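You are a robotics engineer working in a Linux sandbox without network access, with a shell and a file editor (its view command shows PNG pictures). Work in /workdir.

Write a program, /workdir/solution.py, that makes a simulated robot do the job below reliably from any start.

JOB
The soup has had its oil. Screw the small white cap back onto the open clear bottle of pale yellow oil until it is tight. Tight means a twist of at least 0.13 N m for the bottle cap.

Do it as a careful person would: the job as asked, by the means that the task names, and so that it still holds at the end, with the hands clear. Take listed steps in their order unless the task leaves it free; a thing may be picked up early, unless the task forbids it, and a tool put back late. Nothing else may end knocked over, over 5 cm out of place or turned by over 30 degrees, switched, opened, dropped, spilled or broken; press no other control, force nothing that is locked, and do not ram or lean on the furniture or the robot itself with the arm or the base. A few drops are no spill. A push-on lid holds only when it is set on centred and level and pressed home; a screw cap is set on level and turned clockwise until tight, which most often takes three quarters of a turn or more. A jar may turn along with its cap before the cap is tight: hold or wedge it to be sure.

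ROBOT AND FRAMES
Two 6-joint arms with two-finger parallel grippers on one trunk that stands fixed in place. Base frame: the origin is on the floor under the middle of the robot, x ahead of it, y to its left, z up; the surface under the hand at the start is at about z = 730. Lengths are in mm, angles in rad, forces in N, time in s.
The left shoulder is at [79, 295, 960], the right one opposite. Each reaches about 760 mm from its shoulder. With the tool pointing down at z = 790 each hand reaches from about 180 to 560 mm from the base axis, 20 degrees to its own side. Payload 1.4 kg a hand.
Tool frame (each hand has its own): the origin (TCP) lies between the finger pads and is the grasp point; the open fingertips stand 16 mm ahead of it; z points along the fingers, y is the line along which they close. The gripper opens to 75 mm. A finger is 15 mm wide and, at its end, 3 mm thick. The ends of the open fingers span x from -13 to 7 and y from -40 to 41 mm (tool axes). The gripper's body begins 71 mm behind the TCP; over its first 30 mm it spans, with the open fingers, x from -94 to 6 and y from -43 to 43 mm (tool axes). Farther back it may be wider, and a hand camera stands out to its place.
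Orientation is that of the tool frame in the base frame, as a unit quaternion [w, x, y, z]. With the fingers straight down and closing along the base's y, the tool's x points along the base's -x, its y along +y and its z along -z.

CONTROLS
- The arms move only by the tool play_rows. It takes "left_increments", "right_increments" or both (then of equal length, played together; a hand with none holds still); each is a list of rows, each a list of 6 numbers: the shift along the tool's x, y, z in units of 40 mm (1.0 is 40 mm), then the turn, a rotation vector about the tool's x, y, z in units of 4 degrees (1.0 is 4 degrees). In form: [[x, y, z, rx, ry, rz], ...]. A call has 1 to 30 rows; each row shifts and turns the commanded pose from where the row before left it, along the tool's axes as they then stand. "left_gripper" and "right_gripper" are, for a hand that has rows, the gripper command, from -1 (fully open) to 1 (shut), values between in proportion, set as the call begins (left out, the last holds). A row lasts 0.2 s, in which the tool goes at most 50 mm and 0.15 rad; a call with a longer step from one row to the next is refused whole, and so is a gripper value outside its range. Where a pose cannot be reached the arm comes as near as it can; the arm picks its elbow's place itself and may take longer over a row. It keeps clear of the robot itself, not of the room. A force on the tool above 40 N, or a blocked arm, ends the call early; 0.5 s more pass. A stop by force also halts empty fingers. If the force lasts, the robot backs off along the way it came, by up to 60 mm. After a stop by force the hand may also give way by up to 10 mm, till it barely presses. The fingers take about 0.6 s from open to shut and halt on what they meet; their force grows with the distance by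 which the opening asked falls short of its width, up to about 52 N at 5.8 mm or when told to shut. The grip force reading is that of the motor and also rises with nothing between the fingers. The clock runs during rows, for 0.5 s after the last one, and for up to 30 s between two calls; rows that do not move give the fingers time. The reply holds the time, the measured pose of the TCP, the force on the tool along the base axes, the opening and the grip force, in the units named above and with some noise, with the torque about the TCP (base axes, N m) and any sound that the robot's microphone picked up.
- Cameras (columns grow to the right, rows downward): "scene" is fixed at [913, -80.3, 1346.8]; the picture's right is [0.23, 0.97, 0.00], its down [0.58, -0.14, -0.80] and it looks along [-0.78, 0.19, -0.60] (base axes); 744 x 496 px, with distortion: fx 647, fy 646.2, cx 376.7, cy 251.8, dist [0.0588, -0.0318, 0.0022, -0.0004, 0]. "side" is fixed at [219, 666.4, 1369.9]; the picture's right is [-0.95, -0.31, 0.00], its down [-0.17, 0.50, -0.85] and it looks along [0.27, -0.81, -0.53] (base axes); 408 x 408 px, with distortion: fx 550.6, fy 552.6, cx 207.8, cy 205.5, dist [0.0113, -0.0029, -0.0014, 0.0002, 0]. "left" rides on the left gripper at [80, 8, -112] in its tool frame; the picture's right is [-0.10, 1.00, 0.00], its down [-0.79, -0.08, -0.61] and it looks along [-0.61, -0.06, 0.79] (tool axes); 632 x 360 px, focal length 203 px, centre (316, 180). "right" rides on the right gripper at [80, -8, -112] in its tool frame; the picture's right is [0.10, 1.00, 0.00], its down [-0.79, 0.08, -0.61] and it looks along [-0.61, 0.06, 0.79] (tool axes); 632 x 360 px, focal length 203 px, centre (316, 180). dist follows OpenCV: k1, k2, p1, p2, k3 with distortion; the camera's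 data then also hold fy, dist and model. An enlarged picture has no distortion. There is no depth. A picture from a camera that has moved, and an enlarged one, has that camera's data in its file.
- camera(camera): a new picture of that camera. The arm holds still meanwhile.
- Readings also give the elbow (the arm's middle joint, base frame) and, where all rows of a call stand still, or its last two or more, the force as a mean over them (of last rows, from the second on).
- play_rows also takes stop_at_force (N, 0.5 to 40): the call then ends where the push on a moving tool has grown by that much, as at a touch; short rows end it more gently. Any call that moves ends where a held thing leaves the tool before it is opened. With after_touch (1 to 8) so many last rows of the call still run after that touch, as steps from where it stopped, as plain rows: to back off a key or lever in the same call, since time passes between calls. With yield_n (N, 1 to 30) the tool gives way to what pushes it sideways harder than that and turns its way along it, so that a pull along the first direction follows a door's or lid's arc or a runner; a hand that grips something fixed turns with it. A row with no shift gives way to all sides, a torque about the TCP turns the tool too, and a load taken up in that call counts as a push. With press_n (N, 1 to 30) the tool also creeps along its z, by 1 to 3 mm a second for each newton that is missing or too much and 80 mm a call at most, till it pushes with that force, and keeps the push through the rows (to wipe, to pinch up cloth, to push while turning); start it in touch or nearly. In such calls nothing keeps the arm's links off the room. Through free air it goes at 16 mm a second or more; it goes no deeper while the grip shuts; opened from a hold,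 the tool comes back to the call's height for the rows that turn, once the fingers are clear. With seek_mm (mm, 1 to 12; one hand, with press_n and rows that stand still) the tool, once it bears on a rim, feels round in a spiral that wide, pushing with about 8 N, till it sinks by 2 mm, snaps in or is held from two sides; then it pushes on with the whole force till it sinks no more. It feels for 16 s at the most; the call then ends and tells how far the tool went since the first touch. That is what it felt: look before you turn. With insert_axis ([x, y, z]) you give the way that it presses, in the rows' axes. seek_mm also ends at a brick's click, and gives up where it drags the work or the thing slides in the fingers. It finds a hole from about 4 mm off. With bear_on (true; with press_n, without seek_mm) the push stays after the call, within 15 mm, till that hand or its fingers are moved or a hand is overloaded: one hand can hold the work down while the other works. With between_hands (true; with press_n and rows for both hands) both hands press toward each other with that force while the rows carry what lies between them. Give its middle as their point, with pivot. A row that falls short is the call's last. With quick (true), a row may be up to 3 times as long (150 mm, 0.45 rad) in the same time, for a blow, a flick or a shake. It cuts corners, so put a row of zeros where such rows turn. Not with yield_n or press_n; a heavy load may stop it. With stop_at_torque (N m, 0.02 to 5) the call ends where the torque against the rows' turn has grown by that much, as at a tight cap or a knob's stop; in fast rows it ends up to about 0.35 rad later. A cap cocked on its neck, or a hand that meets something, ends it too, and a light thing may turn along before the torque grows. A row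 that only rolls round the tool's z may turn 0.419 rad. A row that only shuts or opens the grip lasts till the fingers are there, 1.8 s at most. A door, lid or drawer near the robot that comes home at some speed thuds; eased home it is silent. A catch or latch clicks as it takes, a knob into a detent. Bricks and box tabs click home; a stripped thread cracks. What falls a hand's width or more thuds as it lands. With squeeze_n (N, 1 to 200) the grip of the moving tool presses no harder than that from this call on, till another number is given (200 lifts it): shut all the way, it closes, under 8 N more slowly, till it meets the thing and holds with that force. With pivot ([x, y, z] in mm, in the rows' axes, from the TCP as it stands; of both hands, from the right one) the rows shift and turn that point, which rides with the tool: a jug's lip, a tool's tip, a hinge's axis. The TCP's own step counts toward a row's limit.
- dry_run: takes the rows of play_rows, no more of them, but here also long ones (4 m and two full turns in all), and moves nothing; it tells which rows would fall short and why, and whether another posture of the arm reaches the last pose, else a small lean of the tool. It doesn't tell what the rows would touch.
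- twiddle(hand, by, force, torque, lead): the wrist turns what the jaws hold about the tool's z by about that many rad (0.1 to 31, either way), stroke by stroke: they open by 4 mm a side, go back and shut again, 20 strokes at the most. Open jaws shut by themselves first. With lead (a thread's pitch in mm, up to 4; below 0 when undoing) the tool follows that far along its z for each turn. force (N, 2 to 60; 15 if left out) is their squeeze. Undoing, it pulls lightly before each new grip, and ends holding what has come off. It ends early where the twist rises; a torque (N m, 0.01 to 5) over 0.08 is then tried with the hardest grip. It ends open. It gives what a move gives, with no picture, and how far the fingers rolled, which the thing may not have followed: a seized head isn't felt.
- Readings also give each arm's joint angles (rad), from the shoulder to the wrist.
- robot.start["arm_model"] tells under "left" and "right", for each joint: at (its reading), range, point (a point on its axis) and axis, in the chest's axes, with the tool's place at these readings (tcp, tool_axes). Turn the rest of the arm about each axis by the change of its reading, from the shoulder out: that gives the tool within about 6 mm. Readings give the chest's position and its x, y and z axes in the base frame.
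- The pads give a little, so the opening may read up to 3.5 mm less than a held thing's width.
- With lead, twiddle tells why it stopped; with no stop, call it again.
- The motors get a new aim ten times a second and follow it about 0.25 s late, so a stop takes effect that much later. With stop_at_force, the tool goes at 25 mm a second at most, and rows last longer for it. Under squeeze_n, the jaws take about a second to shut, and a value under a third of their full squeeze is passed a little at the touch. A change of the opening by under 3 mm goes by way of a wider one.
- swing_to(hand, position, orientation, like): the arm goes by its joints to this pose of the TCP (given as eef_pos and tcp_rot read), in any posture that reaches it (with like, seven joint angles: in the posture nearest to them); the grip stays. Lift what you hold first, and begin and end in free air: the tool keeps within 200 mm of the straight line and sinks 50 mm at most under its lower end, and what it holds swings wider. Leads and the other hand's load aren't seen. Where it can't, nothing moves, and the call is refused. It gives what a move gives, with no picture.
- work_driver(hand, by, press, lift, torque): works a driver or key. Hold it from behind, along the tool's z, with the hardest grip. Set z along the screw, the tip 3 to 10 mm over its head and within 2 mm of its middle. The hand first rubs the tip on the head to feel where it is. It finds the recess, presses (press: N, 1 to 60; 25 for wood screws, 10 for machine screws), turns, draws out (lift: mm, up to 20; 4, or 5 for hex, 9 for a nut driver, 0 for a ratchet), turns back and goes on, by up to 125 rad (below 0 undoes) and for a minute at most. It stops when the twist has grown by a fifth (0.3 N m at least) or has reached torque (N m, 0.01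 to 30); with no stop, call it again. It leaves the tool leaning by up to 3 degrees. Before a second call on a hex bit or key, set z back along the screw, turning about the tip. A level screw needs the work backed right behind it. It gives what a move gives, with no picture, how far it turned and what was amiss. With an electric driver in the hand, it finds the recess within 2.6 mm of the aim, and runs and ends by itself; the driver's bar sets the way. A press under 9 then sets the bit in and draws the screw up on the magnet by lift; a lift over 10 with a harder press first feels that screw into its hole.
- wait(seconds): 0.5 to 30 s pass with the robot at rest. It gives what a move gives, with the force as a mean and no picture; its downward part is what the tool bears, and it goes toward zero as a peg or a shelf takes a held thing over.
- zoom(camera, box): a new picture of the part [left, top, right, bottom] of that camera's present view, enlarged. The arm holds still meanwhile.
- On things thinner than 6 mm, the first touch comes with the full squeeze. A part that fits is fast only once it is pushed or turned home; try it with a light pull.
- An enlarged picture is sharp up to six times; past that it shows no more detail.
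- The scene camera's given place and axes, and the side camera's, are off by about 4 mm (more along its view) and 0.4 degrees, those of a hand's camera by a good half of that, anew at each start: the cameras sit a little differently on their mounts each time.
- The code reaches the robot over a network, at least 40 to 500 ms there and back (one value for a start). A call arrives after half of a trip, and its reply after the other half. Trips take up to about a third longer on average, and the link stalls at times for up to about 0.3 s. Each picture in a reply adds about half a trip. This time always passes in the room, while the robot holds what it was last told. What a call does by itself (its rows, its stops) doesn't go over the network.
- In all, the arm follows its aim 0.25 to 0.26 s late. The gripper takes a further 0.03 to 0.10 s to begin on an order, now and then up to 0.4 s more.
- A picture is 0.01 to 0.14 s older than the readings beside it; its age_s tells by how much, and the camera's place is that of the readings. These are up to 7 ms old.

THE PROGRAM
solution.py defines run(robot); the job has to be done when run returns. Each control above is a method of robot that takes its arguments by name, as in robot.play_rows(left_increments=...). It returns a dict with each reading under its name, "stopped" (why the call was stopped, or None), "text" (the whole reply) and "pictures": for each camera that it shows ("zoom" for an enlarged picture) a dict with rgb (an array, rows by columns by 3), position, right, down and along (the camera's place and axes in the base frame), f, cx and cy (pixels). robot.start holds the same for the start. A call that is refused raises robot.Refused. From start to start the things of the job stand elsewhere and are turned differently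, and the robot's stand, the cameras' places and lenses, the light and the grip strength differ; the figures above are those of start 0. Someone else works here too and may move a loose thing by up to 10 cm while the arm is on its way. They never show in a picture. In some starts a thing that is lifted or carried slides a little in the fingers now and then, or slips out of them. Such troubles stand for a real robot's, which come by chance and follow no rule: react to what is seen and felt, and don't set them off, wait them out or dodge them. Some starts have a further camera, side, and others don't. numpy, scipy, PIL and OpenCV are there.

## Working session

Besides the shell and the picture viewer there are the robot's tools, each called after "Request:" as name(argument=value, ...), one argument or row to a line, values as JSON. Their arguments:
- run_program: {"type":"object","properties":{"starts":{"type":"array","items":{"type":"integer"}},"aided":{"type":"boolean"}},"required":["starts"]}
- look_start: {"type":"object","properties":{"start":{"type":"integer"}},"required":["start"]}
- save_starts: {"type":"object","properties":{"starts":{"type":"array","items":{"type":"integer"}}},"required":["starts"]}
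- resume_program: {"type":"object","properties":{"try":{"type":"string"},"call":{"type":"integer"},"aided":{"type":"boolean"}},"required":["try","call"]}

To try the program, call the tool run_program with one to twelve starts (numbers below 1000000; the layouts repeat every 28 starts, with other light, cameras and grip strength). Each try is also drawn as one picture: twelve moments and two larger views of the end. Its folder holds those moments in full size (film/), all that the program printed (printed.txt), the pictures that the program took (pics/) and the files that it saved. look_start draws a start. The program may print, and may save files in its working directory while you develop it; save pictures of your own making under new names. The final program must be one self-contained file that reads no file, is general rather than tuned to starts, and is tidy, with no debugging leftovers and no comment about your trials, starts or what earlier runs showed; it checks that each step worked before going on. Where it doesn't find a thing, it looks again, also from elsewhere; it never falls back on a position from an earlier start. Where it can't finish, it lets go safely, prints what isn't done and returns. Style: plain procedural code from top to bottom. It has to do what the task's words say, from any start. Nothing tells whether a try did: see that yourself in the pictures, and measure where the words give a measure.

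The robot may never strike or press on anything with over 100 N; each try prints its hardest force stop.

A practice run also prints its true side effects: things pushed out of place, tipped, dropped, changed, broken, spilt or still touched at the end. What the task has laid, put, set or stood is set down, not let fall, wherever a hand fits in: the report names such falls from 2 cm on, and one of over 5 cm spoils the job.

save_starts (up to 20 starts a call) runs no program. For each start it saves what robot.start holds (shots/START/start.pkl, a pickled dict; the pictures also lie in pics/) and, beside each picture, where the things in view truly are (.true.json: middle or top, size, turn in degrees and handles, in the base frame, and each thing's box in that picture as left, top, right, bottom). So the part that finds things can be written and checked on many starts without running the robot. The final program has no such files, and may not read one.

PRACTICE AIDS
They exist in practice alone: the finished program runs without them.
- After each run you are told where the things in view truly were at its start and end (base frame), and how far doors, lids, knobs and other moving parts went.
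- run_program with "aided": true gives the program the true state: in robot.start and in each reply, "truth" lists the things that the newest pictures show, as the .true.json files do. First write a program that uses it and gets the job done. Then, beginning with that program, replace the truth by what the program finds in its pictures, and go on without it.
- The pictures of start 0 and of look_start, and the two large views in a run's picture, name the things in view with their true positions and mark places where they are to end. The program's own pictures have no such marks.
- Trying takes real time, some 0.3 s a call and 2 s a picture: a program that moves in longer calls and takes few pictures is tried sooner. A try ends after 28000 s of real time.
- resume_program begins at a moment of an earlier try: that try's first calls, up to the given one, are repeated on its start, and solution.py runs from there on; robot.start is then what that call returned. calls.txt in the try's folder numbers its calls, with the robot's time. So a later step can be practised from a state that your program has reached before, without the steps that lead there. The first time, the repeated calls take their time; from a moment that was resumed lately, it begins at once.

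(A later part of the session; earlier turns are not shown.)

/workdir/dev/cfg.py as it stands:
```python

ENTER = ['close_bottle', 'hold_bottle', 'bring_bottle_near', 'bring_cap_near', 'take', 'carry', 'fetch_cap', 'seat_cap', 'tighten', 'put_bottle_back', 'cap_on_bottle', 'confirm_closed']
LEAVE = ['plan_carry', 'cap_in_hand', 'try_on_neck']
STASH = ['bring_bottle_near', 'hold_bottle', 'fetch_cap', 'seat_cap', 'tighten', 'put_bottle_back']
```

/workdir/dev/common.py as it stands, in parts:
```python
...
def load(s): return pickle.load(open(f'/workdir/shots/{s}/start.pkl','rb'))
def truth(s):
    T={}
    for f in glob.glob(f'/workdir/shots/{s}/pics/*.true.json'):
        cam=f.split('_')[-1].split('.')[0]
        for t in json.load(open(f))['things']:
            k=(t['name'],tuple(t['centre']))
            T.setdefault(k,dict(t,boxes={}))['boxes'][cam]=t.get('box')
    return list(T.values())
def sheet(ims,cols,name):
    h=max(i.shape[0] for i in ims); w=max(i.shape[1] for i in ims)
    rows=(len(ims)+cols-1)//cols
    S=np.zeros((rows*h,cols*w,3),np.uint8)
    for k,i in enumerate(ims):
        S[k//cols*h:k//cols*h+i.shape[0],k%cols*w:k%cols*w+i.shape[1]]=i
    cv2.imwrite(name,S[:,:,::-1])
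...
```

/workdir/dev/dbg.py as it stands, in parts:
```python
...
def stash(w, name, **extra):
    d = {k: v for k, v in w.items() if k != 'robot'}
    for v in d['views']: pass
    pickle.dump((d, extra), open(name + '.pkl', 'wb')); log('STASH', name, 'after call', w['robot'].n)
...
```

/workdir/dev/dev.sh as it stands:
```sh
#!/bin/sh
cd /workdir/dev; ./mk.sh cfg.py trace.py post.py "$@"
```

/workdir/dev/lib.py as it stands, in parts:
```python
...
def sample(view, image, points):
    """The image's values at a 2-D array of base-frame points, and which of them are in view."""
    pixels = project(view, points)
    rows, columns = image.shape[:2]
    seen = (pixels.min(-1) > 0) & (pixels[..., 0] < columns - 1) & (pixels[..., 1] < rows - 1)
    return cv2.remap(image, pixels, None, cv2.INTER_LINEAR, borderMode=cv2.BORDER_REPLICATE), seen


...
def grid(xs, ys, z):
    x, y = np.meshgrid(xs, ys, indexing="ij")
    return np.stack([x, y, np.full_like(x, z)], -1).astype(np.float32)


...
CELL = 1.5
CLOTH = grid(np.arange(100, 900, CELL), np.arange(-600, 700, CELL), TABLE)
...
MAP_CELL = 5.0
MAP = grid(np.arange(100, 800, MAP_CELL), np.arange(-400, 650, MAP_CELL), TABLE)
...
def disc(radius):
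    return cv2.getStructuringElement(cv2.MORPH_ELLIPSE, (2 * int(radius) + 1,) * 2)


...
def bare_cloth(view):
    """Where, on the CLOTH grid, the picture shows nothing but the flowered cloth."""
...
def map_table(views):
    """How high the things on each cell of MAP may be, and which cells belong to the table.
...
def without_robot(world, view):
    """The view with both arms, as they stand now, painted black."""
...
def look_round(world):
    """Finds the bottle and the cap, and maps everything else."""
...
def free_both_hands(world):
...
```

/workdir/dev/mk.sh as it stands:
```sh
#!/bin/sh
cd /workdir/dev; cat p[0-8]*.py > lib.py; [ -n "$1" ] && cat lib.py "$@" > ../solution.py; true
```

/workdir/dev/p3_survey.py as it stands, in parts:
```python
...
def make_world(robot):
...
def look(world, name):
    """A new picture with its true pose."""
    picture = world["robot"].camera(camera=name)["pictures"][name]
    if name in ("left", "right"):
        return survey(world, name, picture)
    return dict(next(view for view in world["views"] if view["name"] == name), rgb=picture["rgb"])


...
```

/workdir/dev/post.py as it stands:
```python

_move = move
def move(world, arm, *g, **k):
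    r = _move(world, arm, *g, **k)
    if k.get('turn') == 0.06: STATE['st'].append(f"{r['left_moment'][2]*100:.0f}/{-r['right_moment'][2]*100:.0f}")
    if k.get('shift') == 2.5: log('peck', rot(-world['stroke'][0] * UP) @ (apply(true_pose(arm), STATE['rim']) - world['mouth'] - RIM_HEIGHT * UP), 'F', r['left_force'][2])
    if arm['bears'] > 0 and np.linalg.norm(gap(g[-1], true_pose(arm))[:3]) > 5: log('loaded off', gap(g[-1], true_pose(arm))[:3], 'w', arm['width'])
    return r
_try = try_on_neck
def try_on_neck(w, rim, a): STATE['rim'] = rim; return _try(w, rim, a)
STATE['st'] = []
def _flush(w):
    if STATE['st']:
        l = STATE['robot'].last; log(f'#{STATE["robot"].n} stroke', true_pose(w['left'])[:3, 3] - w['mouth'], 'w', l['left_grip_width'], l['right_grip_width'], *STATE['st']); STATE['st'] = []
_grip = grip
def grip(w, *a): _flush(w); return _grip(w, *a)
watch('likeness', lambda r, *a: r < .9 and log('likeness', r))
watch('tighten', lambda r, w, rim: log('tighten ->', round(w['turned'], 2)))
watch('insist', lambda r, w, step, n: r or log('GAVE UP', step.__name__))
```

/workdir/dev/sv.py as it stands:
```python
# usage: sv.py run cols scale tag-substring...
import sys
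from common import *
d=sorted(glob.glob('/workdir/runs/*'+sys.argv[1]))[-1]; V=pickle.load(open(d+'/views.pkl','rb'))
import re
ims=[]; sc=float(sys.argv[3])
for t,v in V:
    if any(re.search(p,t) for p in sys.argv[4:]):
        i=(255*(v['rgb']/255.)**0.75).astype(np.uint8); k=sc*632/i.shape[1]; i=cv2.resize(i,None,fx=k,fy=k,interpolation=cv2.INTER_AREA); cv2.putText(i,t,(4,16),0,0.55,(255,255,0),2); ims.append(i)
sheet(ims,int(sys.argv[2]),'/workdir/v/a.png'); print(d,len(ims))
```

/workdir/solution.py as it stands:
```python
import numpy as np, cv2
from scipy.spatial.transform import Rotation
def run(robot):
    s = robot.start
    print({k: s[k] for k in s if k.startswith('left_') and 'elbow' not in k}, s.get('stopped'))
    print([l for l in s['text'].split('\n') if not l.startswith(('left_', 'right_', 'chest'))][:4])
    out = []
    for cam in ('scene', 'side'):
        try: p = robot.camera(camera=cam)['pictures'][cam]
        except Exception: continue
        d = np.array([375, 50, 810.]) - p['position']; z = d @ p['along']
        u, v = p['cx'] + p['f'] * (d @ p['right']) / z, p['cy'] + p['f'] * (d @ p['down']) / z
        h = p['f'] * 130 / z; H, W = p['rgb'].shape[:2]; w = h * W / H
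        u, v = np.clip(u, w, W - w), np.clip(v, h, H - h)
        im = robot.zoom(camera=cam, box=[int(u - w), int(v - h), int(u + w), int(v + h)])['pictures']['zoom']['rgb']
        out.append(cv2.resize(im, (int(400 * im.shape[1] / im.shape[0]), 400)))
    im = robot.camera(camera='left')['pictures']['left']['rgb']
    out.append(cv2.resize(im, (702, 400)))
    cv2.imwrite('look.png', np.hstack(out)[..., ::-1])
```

Request:
resume_program(
  try="060_start171183",
  call=28,
)

```text
start 171183: the program ran to its end; ended at 79 s after 5 calls; force stops 0; side effects: almond oil is still touched; picture: runs/061_start171183/film.png
truly, at the start (base frame, mm): almond oil bottle middle [412.0, 24.0, 805.0], turned 81.0 degrees; marrow piece middle [411.0, -141.0, 825.0], turned 90.0 degrees; green pepper piece middle [439.0, -102.0, 824.0], turned 90.0 degrees; tomato piece middle [434.0, -144.0, 821.0], turned 90.0 degrees; cabbage piece middle [455.0, -74.0, 825.0], turned 90.0 degrees; marrow piece middle [450.0, -123.0, 823.0], turned 90.0 degrees; bottle cap middle [403.0, -255.0, 867.0], turned 87.0 degrees; cabbage piece middle [468.0, -100.0, 825.0], turned 90.0 degrees; green pepper piece middle [470.0, -114.0, 825.0], turned 90.0 degrees; onion piece middle [471.0, -55.0, 823.0], turned 90.0 degrees; marrow piece middle [448.0, -181.0, 824.0], turned 90.0 degrees; onion piece middle [478.0, -80.0, 823.0], turned 90.0 degrees; marrow piece middle [486.0, -110.0, 825.0], turned 90.0 degrees; tomato piece middle [478.0, -142.0, 820.0], turned 90.0 degrees; onion piece middle [476.0, -178.0, 823.0], turned 90.0 degrees; marrow piece middle [466.0, -201.0, 825.0], turned 90.0 degrees
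truly, at the end (base frame, mm): almond oil bottle middle [413.0, 24.0, 805.0], turned 81.0 degrees; onion piece middle [471.0, -55.0, 823.0], turned 90.0 degrees; cabbage piece middle [455.0, -74.0, 825.0], turned 90.0 degrees; marrow piece middle [508.0, -42.0, 825.0], turned 90.0 degrees; onion piece middle [454.0, -86.0, 825.0], turned 90.0 degrees; onion piece middle [478.0, -80.0, 823.0], turned 90.0 degrees; pumpkin piece middle [506.0, -62.0, 822.0], turned 90.0 degrees; green pepper piece middle [439.0, -102.0, 824.0], turned 90.0 degrees; cabbage piece middle [468.0, -100.0, 825.0], turned 90.0 degrees; tomato piece middle [501.0, -90.0, 822.0], turned 90.0 degrees; green pepper piece middle [470.0, -114.0, 825.0], turned 90.0 degrees; marrow piece middle [450.0, -123.0, 823.0], turned 90.0 degrees; marrow piece middle [486.0, -110.0, 825.0], turned 90.0 degrees; green pepper piece middle [528.0, -94.0, 825.0], turned 90.0 degrees; marrow piece middle [549.0, -71.0, 824.0], turned 90.0 degrees; marrow piece middle [411.0, -141.0, 825.0], turned 90.0 degrees
{'left_eef_pos': [413.9, 20.2, 866.5], 'left_tcp_rot': [0.009, 0.567, 0.824, -0.011], 'left_force': [0.7, -1.3, -0.1], 'left_mean force': [1.92, -1.81, 0.31], 'left_moment': [0.07, -0.02, 0.01], 'left_grip_width': 21.1, 'left_grip_force': 11.3, 'left_joint angles': [0.709, 0.935, 0.0, 0.911, 1.276, 1.552, -0.497]} None
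['t: 76.2', "left joints allow a turn about the tool's z of: [1.571, -2.618]"]
```

Request:
resume_program(
  try="060_start171183",
  call=33,
)

```text
start 171183: the program ran to its end; ended at 86 s after 5 calls; force stops 0; side effects: almond oil is still touched; picture: runs/062_start171183/film.png
truly, at the start (base frame, mm): almond oil bottle middle [412.0, 24.0, 805.0], turned 81.0 degrees; marrow piece middle [411.0, -141.0, 825.0], turned 90.0 degrees; green pepper piece middle [439.0, -102.0, 824.0], turned 90.0 degrees; tomato piece middle [434.0, -144.0, 821.0], turned 90.0 degrees; cabbage piece middle [455.0, -74.0, 825.0], turned 90.0 degrees; marrow piece middle [450.0, -123.0, 823.0], turned 90.0 degrees; bottle cap middle [403.0, -255.0, 867.0], turned 87.0 degrees; cabbage piece middle [468.0, -100.0, 825.0], turned 90.0 degrees; green pepper piece middle [470.0, -114.0, 825.0], turned 90.0 degrees; onion piece middle [471.0, -55.0, 823.0], turned 90.0 degrees; marrow piece middle [448.0, -181.0, 824.0], turned 90.0 degrees; onion piece middle [478.0, -80.0, 823.0], turned 90.0 degrees; marrow piece middle [486.0, -110.0, 825.0], turned 90.0 degrees; tomato piece middle [478.0, -142.0, 820.0], turned 90.0 degrees; onion piece middle [476.0, -178.0, 823.0], turned 90.0 degrees; marrow piece middle [466.0, -201.0, 825.0], turned 90.0 degrees
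truly, at the end (base frame, mm): almond oil bottle middle [360.0, 60.0, 820.0], turned 80.0 degrees; onion piece middle [471.0, -55.0, 823.0], turned 90.0 degrees; cabbage piece middle [455.0, -74.0, 825.0], turned 90.0 degrees; bottle cap middle [403.0, -255.0, 867.0], turned 87.0 degrees; onion piece middle [454.0, -86.0, 825.0], turned 90.0 degrees; marrow piece middle [508.0, -42.0, 825.0], turned 90.0 degrees; green pepper piece middle [439.0, -102.0, 824.0], turned 90.0 degrees; onion piece middle [478.0, -80.0, 823.0], turned 90.0 degrees; pumpkin piece middle [506.0, -62.0, 822.0], turned 90.0 degrees; cabbage piece middle [468.0, -100.0, 825.0], turned 90.0 degrees; marrow piece middle [450.0, -123.0, 823.0], turned 90.0 degrees; green pepper piece middle [470.0, -114.0, 825.0], turned 90.0 degrees; tomato piece middle [501.0, -90.0, 822.0], turned 90.0 degrees; marrow piece middle [411.0, -141.0, 825.0], turned 90.0 degrees; marrow piece middle [486.0, -110.0, 825.0], turned 90.0 degrees; tomato piece middle [434.0, -144.0, 821.0], turned 90.0 degrees
{'left_eef_pos': [359.8, 54.9, 880.0], 'left_tcp_rot': [0.009, 0.57, 0.822, -0.01], 'left_force': [1.0, -0.9, 5.2], 'left_moment': [-0.1, 0.02, -0.03], 'left_grip_width': 21.2, 'left_grip_force': 42.6, 'left_joint angles': [0.731, 0.625, 0.0, 1.396, 1.1, 1.555, -0.482]} None
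['t: 83.3', "left joints allow a turn about the tool's z of: [1.571, -2.618]"]
```

```bash
cd /workdir; python3 -c "
import cv2,numpy as np
a=[cv2.imread(f'runs/{n}_start171183/look.png') for n in ('061','062')]
cv2.imwrite('v/a.png',np.vstack(a))"
```

```text
(no output)
```

View /workdir/v/a.png

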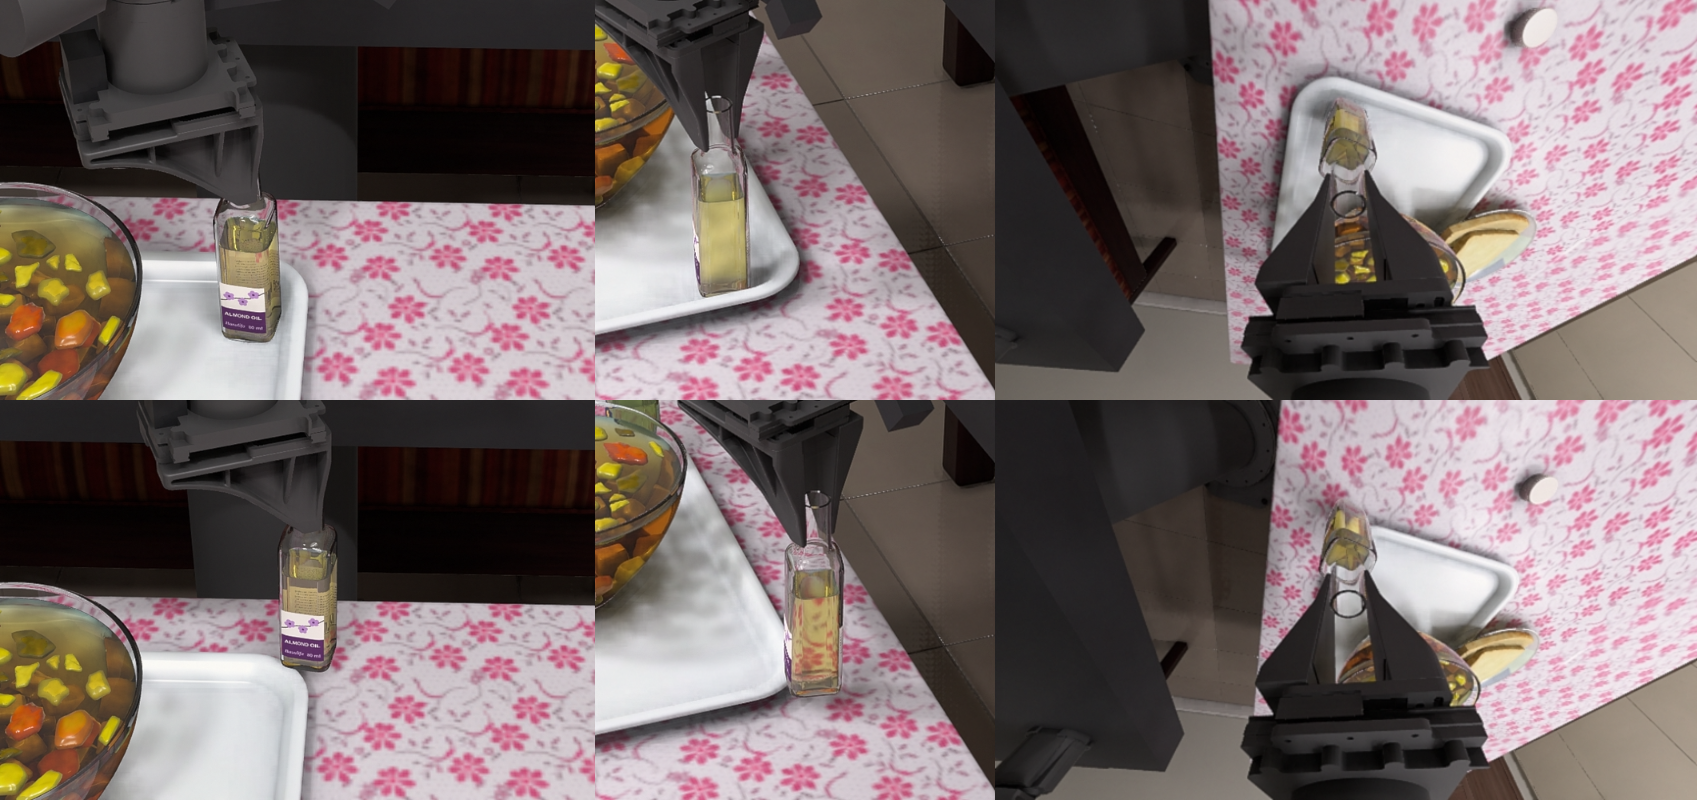

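```bash
cd /workdir; cp dev/lib_060.bak solution.py; ls -la runs/*/views.pkl | awk '{print $5,$9}' | wc -l; ls -la runs/*/views.pkl | awk '{split($9,a,"start"); split(a[2],b,"/"); printf "%s L%d %dM; ", substr($9,6,3), b[1]%28, $5/1e6}'; echo; nproc; ls shots | wc -l; grep -l map_table dev/t*.py; cat dev/common.py; cat dev/last.sh
```

```text
157
007 L17 16M; 008 L27 28M; 009 L27 28M; 010 L27 7M; 011 L27 0M; 012 L27 4M; 013 L27 0M; 014 L27 10M; 015 L27 0M; 016 L27 6M; 017 L26 16M; 018 L17 2M; 018 L27 6M; 018 L5 6M; 019 L17 7M; 019 L27 7M; 019 L5 7M; 020 L5 0M; 021 L17 0M; 021 L5 0M; 022 L27 10M; 023 L0 12M; 023 L26 14M; 023 L27 14M; 024 L27 0M; 025 L10 16M; 025 L17 29M; 025 L26 15M; 025 L27 14M; 026 L27 14M; 027 L27 3M; 028 L27 8M; 029 L1 14M; 029 L4 14M; 029 L7 18M; 029 L17 17M; 029 L26 16M; 029 L5 14M; 029 L8 14M; 029 L20 13M; 029 L3 14M; 029 L6 16M; 029 L9 23M; 031 L9 0M; 032 L10 21M; 032 L11 14M; 032 L12 14M; 032 L13 15M; 032 L14 15M; 032 L15 15M; 032 L16 14M; 032 L18 14M; 032 L19 16M; 032 L21 15M; 032 L22 14M; 032 L23 15M; 033 L13 1M; 034 L13 5M; 035 L24 25M; 035 L25 25M; 036 L0 13M; 036 L5 14M; 036 L2 17M; 036 L3 14M; 036 L27 14M; 036 L1 14M; 036 L9 15M; 036 L20 13M; 036 L7 15M; 036 L17 14M; 036 L8 14M; 036 L26 15M; 037 L2 0M; 038 L10 0M; 038 L13 0M; 038 L5 0M; 038 L2 0M; 038 L7 0M; 039 L2 1M; 040 L2 1M; 041 L2 0M; 042 L2 0M; 043 L2 0M; 044 L2 0M; 045 L2 0M; 046 L2 0M; 047 L2 22M; 047 L26 15M; 047 L15 15M; 047 L22 14M; 047 L19 14M; 047 L25 22M; 047 L17 14M; 047 L21 15M; 047 L9 15M; 047 L0 13M; 047 L10 22M; 047 L7 15M; 048 L2 15M; 048 L0 22M; 048 L1 20M; 048 L5 22M; 048 L9 22M; 048 L11 22M; 048 L12 20M; 048 L22 21M; 048 L26 22M; 048 L10 15M; 049 L14 14M; 049 L6 15M; 049 L4 14M; 049 L8 14M; 049 L13 14M; 049 L23 22M; 049 L20 13M; 049 L20 13M; 049 L3 14M; 049 L27 14M;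 049 L18 26M; 050 L16 0M; 051 L16 0M; 052 L1 14M; 052 L14 14M; 052 L3 14M; 052 L6 15M; 052 L8 14M; 052 L13 14M; 052 L17 14M; 052 L16 15M; 052 L20 13M; 052 L14 14M; 052 L16 14M; 052 L15 15M; 053 L14 9M; 054 L0 14M; 054 L9 16M; 054 L11 14M; 054 L5 14M; 054 L4 14M; 054 L19 15M; 054 L10 16M; 056 L1 9M; 056 L14 9M; 057 L21 16M; 057 L22 15M; 057 L18 14M; 057 L25 16M; 057 L23 16M; 057 L7 16M; 057 L27 14M; 057 L12 14M; 057 L26 16M; 057 L2 16M; 057 L20 14M; 057 L24 14M; 058 L23 17M; 058 L26 17M; 
2
40
dev/t9.py
dev/trace.py
import pickle, json, numpy as np, cv2, os, glob
def load(s): return pickle.load(open(f'/workdir/shots/{s}/start.pkl','rb'))
def truth(s):
    T={}
    for f in glob.glob(f'/workdir/shots/{s}/pics/*.true.json'):
        cam=f.split('_')[-1].split('.')[0]
        for t in json.load(open(f))['things']:
            k=(t['name'],tuple(t['centre']))
            T.setdefault(k,dict(t,boxes={}))['boxes'][cam]=t.get('box')
    return list(T.values())
def sheet(ims,cols,name):
    h=max(i.shape[0] for i in ims); w=max(i.shape[1] for i in ims)
    rows=(len(ims)+cols-1)//cols
    S=np.zeros((rows*h,cols*w,3),np.uint8)
    for k,i in enumerate(ims):
        S[k//cols*h:k//cols*h+i.shape[0],k%cols*w:k%cols*w+i.shape[1]]=i
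    cv2.imwrite(name,S[:,:,::-1])
def project(c,P):
    d=np.asarray(P,float)-c['position']
    z=d@c['along']; zz=np.maximum(z,1e-3); x=d@c['right']/zz; y=d@c['down']/zz
    if c.get('dist') is not None:
        k1,k2,p1,p2,k3=c['dist']; r=np.minimum(x*x+y*y,1.5); s=1+r*(k1+r*(k2+r*k3))
        x,y=x*s+2*p1*x*y+p2*(r+2*x*x),y*s+p1*(r+2*y*y)+2*p2*x*y
    return np.stack([c['f']*x+c['cx']-.5,c.get('fy',c['f'])*y+c['cy']-.5],-1)
def topview(c,z=730,x=(200,900),y=(-600,600),s=1.5):
    X,Y=np.meshgrid(np.arange(x[0],x[1],s),np.arange(y[0],y[1],s),indexing='ij')
    uv=project(c,np.stack([X,Y,np.full_like(X,z)],-1)).astype(np.float32)
    return cv2.remap(c['rgb'],uv[...,0],uv[...,1],cv2.INTER_LINEAR)
#!/bin/sh
cd /workdir/dev; d=$(ls -d ../runs/* | tail -1); echo $d; cat $d/log.txt; [ -n "$1" ] && python3 sv.py $(basename $d) "$@"; true
```

```bash
cd /workdir/dev; ls ../shots; ls ../shots/19 ../shots/19/pics; python3 - <<'E'
from common import *
for t in truth(19):
    if 'piece' not in t['name']: print({k:v for k,v in t.items() if k not in('box','boxes')})
S=pickle.load(open(glob.glob('/workdir/runs/054_*/views.pkl')[0],'rb'))
print([(n,v.get('name')) for n,v in S])
E
cat t9.py
```

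```text
0
1
10
11
12
13
14
15
16
17
18
19
2
20
21
22
23
24
25
26
27
28
29
3
30
31
32
33
34
35
36
37
38
39
4
5
6
7
8
9
../shots/19:
pics
start.pkl

../shots/19/pics:
000_left.json
000_left.png
000_left.true.json
000_right.json
000_right.png
000_right.true.json
000_scene.json
000_scene.png
000_scene.true.json
000_side.json
000_side.png
000_side.true.json
{'name': 'almond oil bottle', 'centre': [412.0, 24.0, 805.0], 'size': [36.0, 36.0, 144.0], 'yaw': 81.0, 'tilt': 0, 'foot_top_z': [733.0, 877.0]}
{'name': 'bottle cap', 'centre': [402.0, -256.0, 867.0], 'size': [30.0, 29.0, 25.0], 'yaw': 87.0, 'tilt': 0, 'foot_top_z': [854.0, 879.0]}
[('11cap', 'left'), ('14mouth', 'left'), ('map', None), ('14over', 'scene'), ('14over', 'side'), ('14over', 'right'), ('14over', 'left'), ('14over', 'right'), ('14over', 'right'), ('14over', 'scene'), ('14over', 'side'), ('14over', 'left'), ('14over', 'left'), ('19cap', 'left'), ('37mouth', 'left'), ('57mouth', 'left'), ('62cap', 'left'), ('73cap', 'left'), ('74mouth', 'left'), ('137mouth', 'left'), ('138cap', 'left'), ('146cap', 'left')]
import sys, time, glob
from common import pickle, sheet, truth
from lib import *
ims=[]
for d in sys.argv[1:]:
    V=[v for t,v in pickle.load(open(glob.glob(f'/workdir/runs/*{d}')[-1]+'/views.pkl','rb')) if t in ('left','right','scene','side','sleft','sright')]; t=time.time()
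    H,T=map_table(V); 
    im=cv2.applyColorMap(np.clip(H*1.5,0,255).astype(np.uint8),cv2.COLORMAP_TURBO)[...,::-1].copy(); im[~T]=60
    im=cv2.resize(im,None,fx=2.4,fy=2.4,interpolation=cv2.INTER_NEAREST); cv2.putText(im,d,(4,20),0,.7,(255,255,0),2); ims.append(im)
    print(len(V),time.time()-t, likely_mouths(V[-3:])[0], likely_caps(V[-3:])[0])
if len(ims)<=3: ims+=[cv2.resize(v['rgb'],(504,int(504*v['rgb'].shape[0]/v['rgb'].shape[1])))[:336] for v in V[-6:]]
sheet(ims,3,'/workdir/v/a.png')
```

```bash
cd /workdir/dev; cat > e25.py <<'E'

def job(robot):
    world = make_world(robot)
    world["first views"] = [without_robot(world, view) for view in world["views"]]
    free_both_hands(world)
    look_round(world)
    stash(world, 'looked')
E
./dev.sh e25.py
cat > sets.py <<'E'
# cache of first map's views + world stash for each traced run
import pickle, glob, os, numpy as np
os.makedirs('/tmp/sets', exist_ok=True)
for f in sorted(glob.glob('/workdir/runs/*/views.pkl')):
    d=os.path.dirname(f); name=os.path.basename(d)
    if int(name[:3])<32 or os.path.exists(f'/tmp/sets/{name}.pkl'): continue
    S=pickle.load(open(f,'rb')); names=[n for n,v in S]
    if 'map' not in names: continue
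    k=names.index('map'); V=[]
    for n,v in S[k+1:]:
        if not n.endswith('over'): break
        V.append(v)
    mouth=[v['found'] for n,v in S[:k] if n.endswith('mouth')][-1]; cap=[v['found'] for n,v in S[:k] if n.endswith('cap')][-1]
    pickle.dump(dict(views=V,mouth=mouth,cap=cap,start=int(name.split('start')[1])),open(f'/tmp/sets/{name}.pkl','wb'))
print(len(os.listdir('/tmp/sets')))
E
python3 sets.py; ls ../runs/057_* | head -20
```

```text
95
../runs/057_start157213:
bring_bottle_near.pkl
calls.txt
fetch_cap.pkl
film.png
hold_bottle.pkl
log.txt
printed.txt
seat_cap.pkl
solution.py
tighten.pkl
views.pkl

../runs/057_start165502:
bring_bottle_near.pkl
calls.txt
fetch_cap.pkl
film.png
hold_bottle.pkl
log.txt
```

Request:
resume_program(
  try="060_start171183",
  call=0,
)

```text
refused: call: 1 to 499 in that try
```

Request:
run_program(
  starts=[171183,68442],
)

```text
start 171183: the program ran to its end; ended at 48 s after 14 calls; force stops 0; side effects: none; picture: runs/063_start171183/film.png
truly, at the start (base frame, mm): almond oil bottle middle [412.0, 24.0, 805.0], turned 81.0 degrees; marrow piece middle [411.0, -141.0, 825.0], turned 90.0 degrees; green pepper piece middle [439.0, -102.0, 824.0], turned 90.0 degrees; tomato piece middle [434.0, -144.0, 821.0], turned 90.0 degrees; cabbage piece middle [455.0, -74.0, 825.0], turned 90.0 degrees; marrow piece middle [450.0, -123.0, 823.0], turned 90.0 degrees; bottle cap middle [403.0, -255.0, 867.0], turned 87.0 degrees; cabbage piece middle [468.0, -100.0, 825.0], turned 90.0 degrees; green pepper piece middle [470.0, -114.0, 825.0], turned 90.0 degrees; onion piece middle [471.0, -55.0, 823.0], turned 90.0 degrees; marrow piece middle [448.0, -181.0, 824.0], turned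 90.0 degrees; onion piece middle [478.0, -80.0, 823.0], turned 90.0 degrees; marrow piece middle [486.0, -110.0, 825.0], turned 90.0 degrees; tomato piece middle [478.0, -142.0, 820.0], turned 90.0 degrees; onion piece middle [476.0, -178.0, 823.0], turned 90.0 degrees; marrow piece middle [466.0, -201.0, 825.0], turned 90.0 degrees
truly, at the end (base frame, mm): almond oil bottle middle [412.0, 24.0, 805.0], turned 81.0 degrees; bottle cap middle [403.0, -255.0, 867.0], turned 87.0 degrees; onion piece middle [471.0, -55.0, 823.0], turned 90.0 degrees; marrow piece middle [508.0, -42.0, 825.0], turned 90.0 degrees; cabbage piece middle [455.0, -74.0, 825.0], turned 90.0 degrees; onion piece middle [478.0, -80.0, 823.0], turned 90.0 degrees; pumpkin piece middle [506.0, -62.0, 822.0], turned 90.0 degrees; olive oil bottle middle [403.0, -255.0, 804.0], turned 87.0 degrees; green pepper piece middle [439.0, -102.0, 824.0], turned 90.0 degrees; cabbage piece middle [468.0, -100.0, 825.0], turned 90.0 degrees; tomato piece middle [501.0, -90.0, 822.0], turned 90.0 degrees; green pepper piece middle [470.0, -114.0, 825.0], turned 90.0 degrees; marrow piece middle [486.0, -110.0, 825.0], turned 90.0 degrees; marrow piece middle [549.0, -71.0, 824.0], turned 90.0 degrees; marrow piece middle [450.0, -123.0, 823.0], turned 90.0 degrees; green pepper piece middle [528.0, -94.0, 825.0], turned 90.0 degrees

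start 68442: the program ran to its end; ended at 51 s after 14 calls; force stops 0; side effects: none; picture: runs/063_start68442/film.png
truly, at the start (base frame, mm): almond oil bottle middle [350.0, -102.0, 802.0], turned 93.0 degrees; bottle cap middle [452.0, -306.0, 867.0], turned 87.0 degrees; cabbage piece middle [505.0, -124.0, 825.0], turned 90.0 degrees; onion piece middle [521.0, -105.0, 823.0], turned 90.0 degrees; green pepper piece middle [489.0, -152.0, 824.0], turned 90.0 degrees; olive oil bottle middle [452.0, -306.0, 804.0], turned 87.0 degrees; onion piece middle [528.0, -130.0, 823.0], turned 90.0 degrees; cabbage piece middle [518.0, -150.0, 825.0], turned 90.0 degrees; marrow piece middle [558.0, -92.0, 825.0], turned 90.0 degrees; marrow piece middle [500.0, -173.0, 823.0], turned 90.0 degrees; tomato piece middle [484.0, -195.0, 821.0], turned 90.0 degrees; pumpkin piece middle [556.0, -112.0, 822.0], turned 90.0 degrees; marrow piece middle [536.0, -160.0, 825.0], turned 90.0 degrees; tomato piece middle [551.0, -140.0, 822.0], turned 90.0 degrees; salt shaker middle [410.0, 370.0, 774.0], turned 100.0 degrees; tomato piece middle [528.0, -193.0, 820.0], turned 90.0 degrees
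truly, at the end (base frame, mm): almond oil bottle middle [350.0, -102.0, 802.0], turned 93.0 degrees; bottle cap middle [452.0, -306.0, 867.0], turned 87.0 degrees; olive oil bottle middle [452.0, -306.0, 804.0], turned 87.0 degrees; onion piece middle [521.0, -105.0, 823.0], turned 90.0 degrees; marrow piece middle [498.0, -231.0, 824.0], turned 90.0 degrees; cabbage piece middle [505.0, -124.0, 825.0], turned 90.0 degrees; marrow piece middle [558.0, -92.0, 825.0], turned 90.0 degrees; tomato piece middle [484.0, -195.0, 821.0], turned 90.0 degrees; onion piece middle [528.0, -130.0, 823.0], turned 90.0 degrees; pumpkin piece middle [556.0, -112.0, 822.0], turned 90.0 degrees; onion piece middle [526.0, -228.0, 823.0], turned 90.0 degrees; green pepper piece middle [489.0, -152.0, 824.0], turned 90.0 degrees; cabbage piece middle [518.0, -150.0, 825.0], turned 90.0 degrees; marrow piece middle [500.0, -173.0, 823.0], turned 90.0 degrees; marrow piece middle [550.0, -246.0, 822.0], turned 90.0 degrees; bottle cap middle [590.0, 90.0, 738.0], turned 90.0 degrees
```

```bash
cd /workdir/dev; cp lib_060.bak ../solution.py; python3 sets.py; cat > t42.py <<'E'
import sys, glob, pickle
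from common import sheet
from lib import *
D=pickle.load(open(sorted(glob.glob(f'/tmp/sets/*{sys.argv[1]}.pkl'))[-1],'rb')); V=D['views']; ims=[]
sl=(slice(int(130/CELL),int(620/CELL)),slice(int(350/CELL),int(850/CELL)))
for v in V:
    rgb,seen=sample(v,v['rgb'],CLOTH); rgb=rgb*seen[...,None]; b=bare_cloth(v)>0
    e=cv2.morphologyEx(b.astype(np.uint8),cv2.MORPH_GRADIENT,disc(1))>0
    rgb=np.where(b[...,None],rgb*[.7,1,.7],rgb).astype(np.uint8); rgb[e]=(0,120,0); im=rgb[sl].copy(); cv2.putText(im,v['name'],(4,20),0,.6,(255,255,0),2); ims.append(im)
H,T=map_table(V)
for cut in (0,1):
    if cut: H[np.linalg.norm((MAP-D['mouth'])[...,:2],axis=2)<36]=0
    im=cv2.applyColorMap(np.clip(H*1.5,0,255).astype(np.uint8),cv2.COLORMAP_TURBO)[...,::-1].copy(); im[~T]=60
    c=((CLOTH-MAP[0,0])/MAP_CELL).astype(np.float32); ims.append(cv2.remap(im,c[...,1],c[...,0],cv2.INTER_NEAREST)[sl])
sheet(ims,4,'/workdir/v/a.png')
E
python3 t42.py 171183
```

```text
97
```

View /workdir/v/a.png

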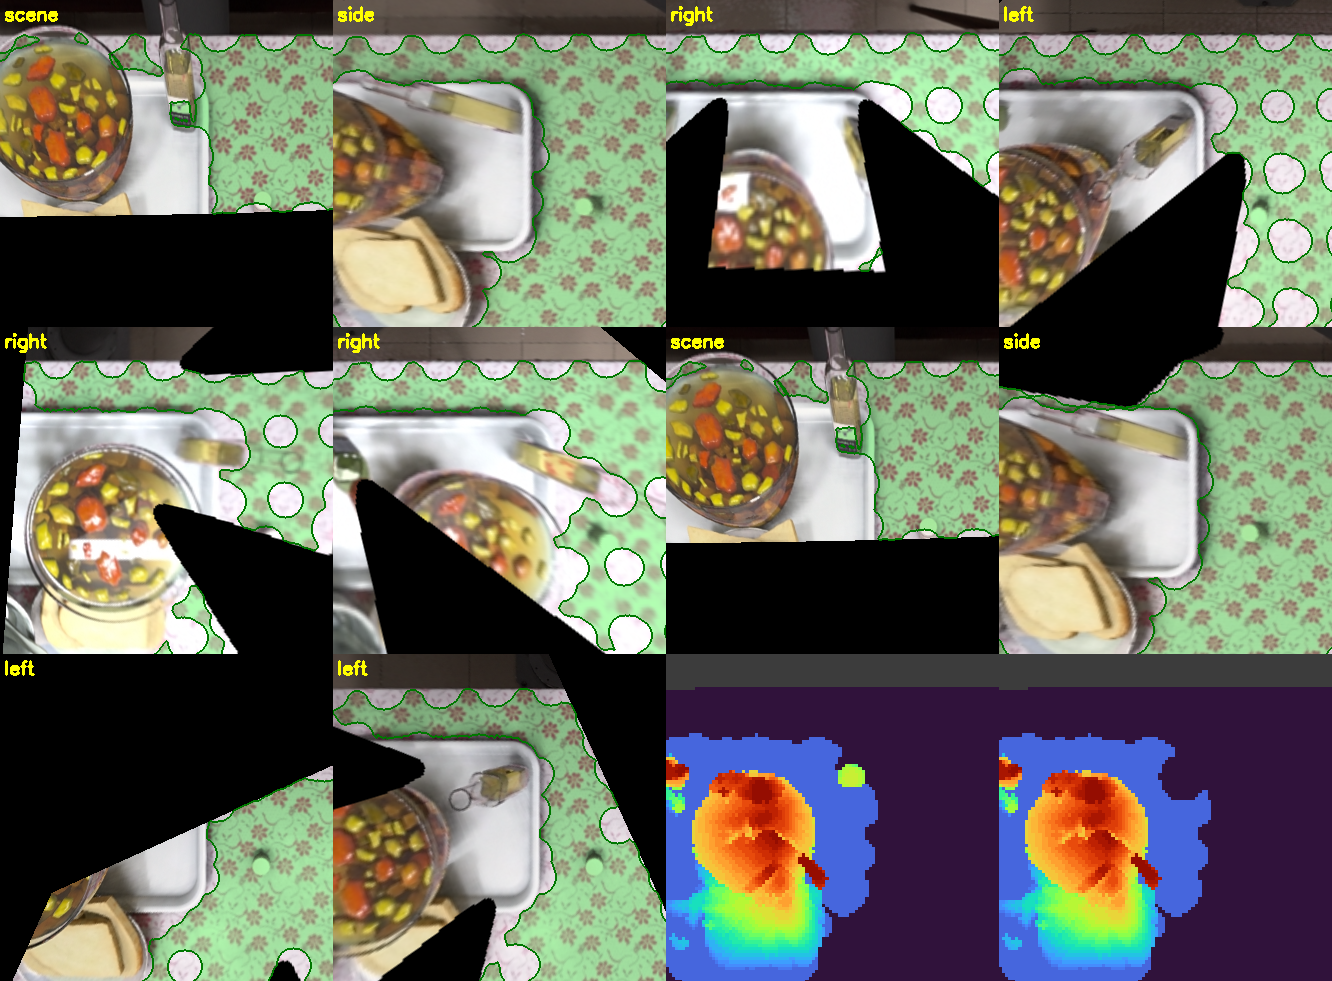

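```bash
cd /workdir/dev; cat > t43.py <<'E'
import sys, glob, pickle
from common import sheet, truth
from lib import *
for L in range(28):
    T=truth(L); b=[t for t in T if t['name'].startswith('almond')]; o=[t for t in T if t['name']=='bottle cap' and t['centre'][2]>860]
    print(L, b and (b[0]['centre'], b[0]['yaw']), o and (o[0]['centre'], o[0]['yaw']), [(t['name'],t['centre'],t['size'],t['yaw']) for t in T if 'tray' in t['name']])
D=pickle.load(open(glob.glob('/tmp/sets/*171183.pkl')[0],'rb')); V=D['views']; ims=[]
G=grid(np.arange(330,640,.7),np.arange(-360,100,.7),748)
for k in (1,5,9):
    im=sample(V[k],V[k]['rgb'],G)[0].copy()
    for x in range(350,640,50): cv2.line(im,(0,int((x-330)/.7)),(999,int((x-330)/.7)),(0,0,255)); cv2.putText(im,str(x),(0,int((x-330)/.7)),0,.45,(0,0,255))
    for y in range(-350,100,50): cv2.line(im,(int((y+360)/.7),0),(int((y+360)/.7),999),(0,0,255)); cv2.putText(im,str(y),(int((y+360)/.7),12),0,.45,(0,0,255))
    ims.append(im)
sheet(ims,2,'/workdir/v/a.png')
E
python3 t43.py
```

```text
0 ([328.0, 46.0, 802.0], 109.0) ([403.0, -305.0, 867.0], 87.0) []
1 ([394.0, 6.0, 802.0], -35.0) ([453.0, -305.0, 867.0], 87.0) []
2 ([501.0, 11.0, 805.0], 143.0) ([452.0, -256.0, 867.0], 87.0) []
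3 ([379.0, -23.0, 802.0], -97.0) ([452.0, -306.0, 867.0], 87.0) []
4 ([431.0, 77.0, 802.0], -73.0) ([453.0, -305.0, 867.0], 87.0) []
5 ([400.0, 44.0, 802.0], -14.0) ([402.0, -306.0, 867.0], 87.0) []
6 ([474.0, 31.0, 802.0], 103.0) ([453.0, -305.0, 867.0], 87.0) []
7 ([530.0, -76.0, 805.0], 15.0) ([403.0, -355.0, 867.0], 87.0) []
8 ([334.0, 5.0, 802.0], -162.0) [] []
9 ([483.0, 60.0, 802.0], -113.0) ([452.0, -306.0, 867.0], 87.0) []
10 ([350.0, -102.0, 802.0], 93.0) ([452.0, -306.0, 867.0], 87.0) []
11 ([326.0, -16.0, 802.0], 42.0) [] []
12 ([367.0, 72.0, 802.0], -168.0) ([453.0, -255.0, 867.0], 87.0) []
13 ([451.0, 98.0, 802.0], -149.0) ([452.0, -306.0, 867.0], 87.0) []
14 ([394.0, 61.0, 802.0], -158.0) ([453.0, -255.0, 867.0], 87.0) []
15 ([550.0, 93.0, 802.0], -41.0) ([502.0, -256.0, 867.0], 87.0) []
16 ([355.0, -12.0, 802.0], -74.0) ([452.0, -256.0, 867.0], 87.0) []
17 ([466.0, 131.0, 802.0], -33.0) ([403.0, -255.0, 867.0], 87.0) []
18 ([389.0, -31.0, 802.0], 10.0) ([453.0, -255.0, 867.0], 87.0) []
19 ([412.0, 24.0, 805.0], 81.0) ([402.0, -256.0, 867.0], 87.0) []
20 ([371.0, 105.0, 802.0], -148.0) [] []
21 ([494.0, -78.0, 805.0], 9.0) ([403.0, -355.0, 867.0], 87.0) []
22 ([318.0, -73.0, 802.0], -105.0) ([403.0, -305.0, 867.0], 87.0) []
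23 ([478.0, 30.0, 802.0], 7.0) ([403.0, -305.0, 867.0], 87.0) []
24 ([366.0, 61.0, 802.0], 53.0) ([453.0, -255.0, 867.0], 87.0) []
25 ([469.0, -35.0, 805.0], 141.0) ([452.0, -306.0, 867.0], 87.0) []
26 ([568.0, -34.0, 805.0], 28.0) ([453.0, -305.0, 867.0], 87.0) []
27 ([404.0, 75.0, 802.0], -129.0) ([452.0, -306.0, 867.0], 87.0) []
```

View /workdir/v/a.png

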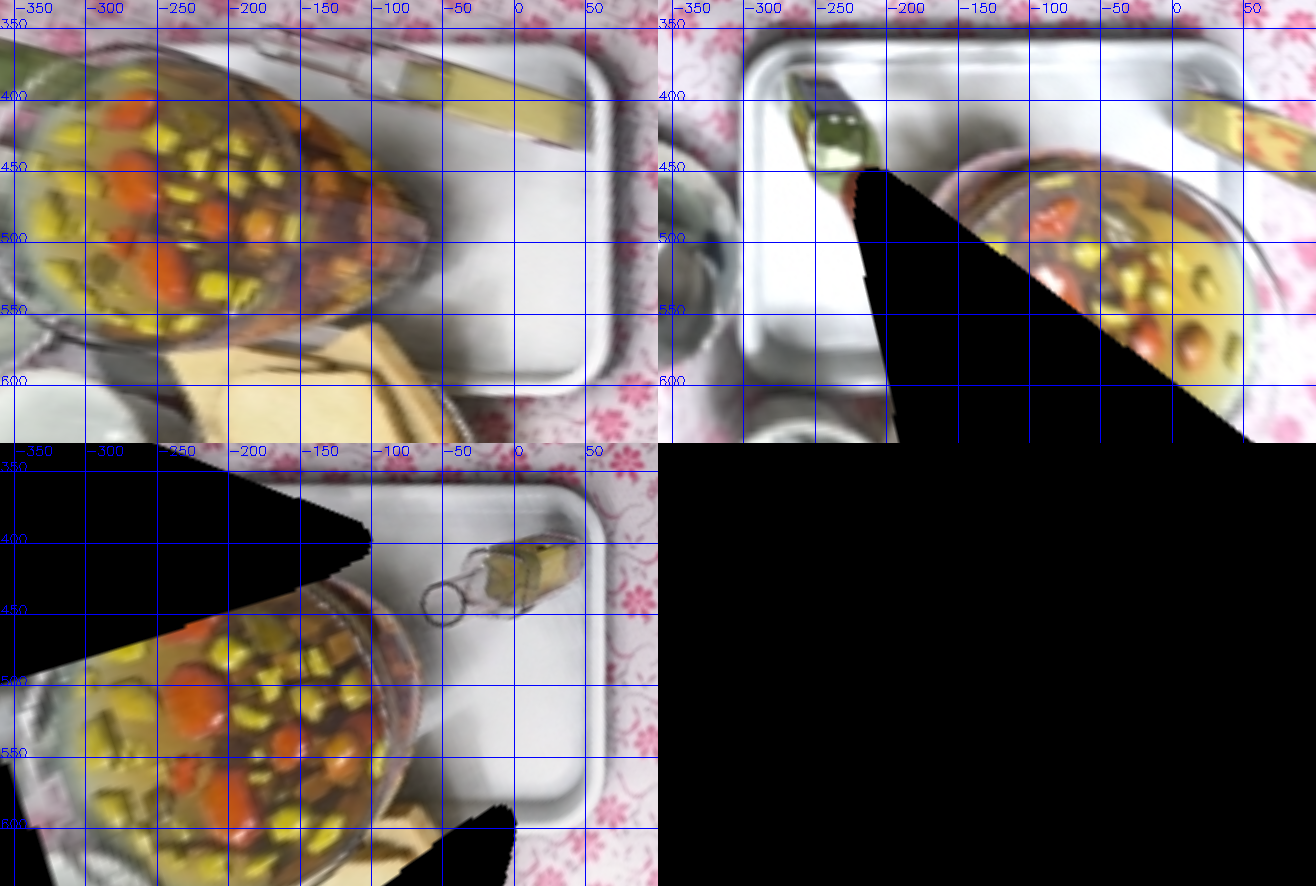

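```bash
cd /workdir/dev; cat > tray.py <<'E'
import glob, pickle, numpy as np
OL={0:(403,-305),1:(453,-305),2:(453,-255),3:(453,-305),4:(453,-305),5:(403,-305),6:(453,-305),7:(403,-355),8:(403,-305),9:(453,-305),10:(453,-305),11:(403,-305),12:(453,-255),13:(453,-305),14:(453,-255),15:(503,-255),16:(453,-255),17:(403,-255),18:(453,-255),19:(403,-255),21:(403,-355),22:(403,-305),23:(403,-305),24:(453,-255),25:(453,-305),26:(453,-305),27:(453,-305)}
ON={2,7,19,21,25,26}
def sd(L,P):
    "signed distance to the tray's outer rim"
    o=np.array(OL[L]); lo,hi=o+[-44,-48],o+[200,319 if L in ON else YC]
    q=np.abs(np.asarray(P)[...,:2]-(lo+hi)/2)-(hi-lo)/2+35
    return np.linalg.norm(np.maximum(q,0),axis=-1)+np.minimum(q.max(-1),0)-35
YC=319
def sets(L=None):
    fs=sorted(glob.glob('/tmp/sets/*.pkl'),key=lambda f:(int(f.split('start')[1][:-4])%28,f))
    return [f for f in fs if L is None or int(f.split('start')[1][:-4])%28 in L]
E
cat > t44.py <<'E'
from common import sheet
from lib import *
from tray import *
G=grid(np.arange(280,700,1.5),np.arange(-200,150,1.5),748); ims=[]
for L in (0,3,5,6,7,8,9,10,11,15,16,17,21,22,23,25,26,2):
    D=pickle.load(open(sets([L])[-1],'rb')); v=[v for v in D['views'] if v['name']=='right'][1]
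    im=sample(v,v['rgb'],G)[0].copy(); im[np.abs(sd(L,G))<1]=(0,0,255); cv2.putText(im,str(L),(4,20),0,.7,(0,255,0),2); ims.append(im)
sheet(ims,6,'/workdir/v/a.png')
E
python3 t44.py
```

```text
(no output)
```

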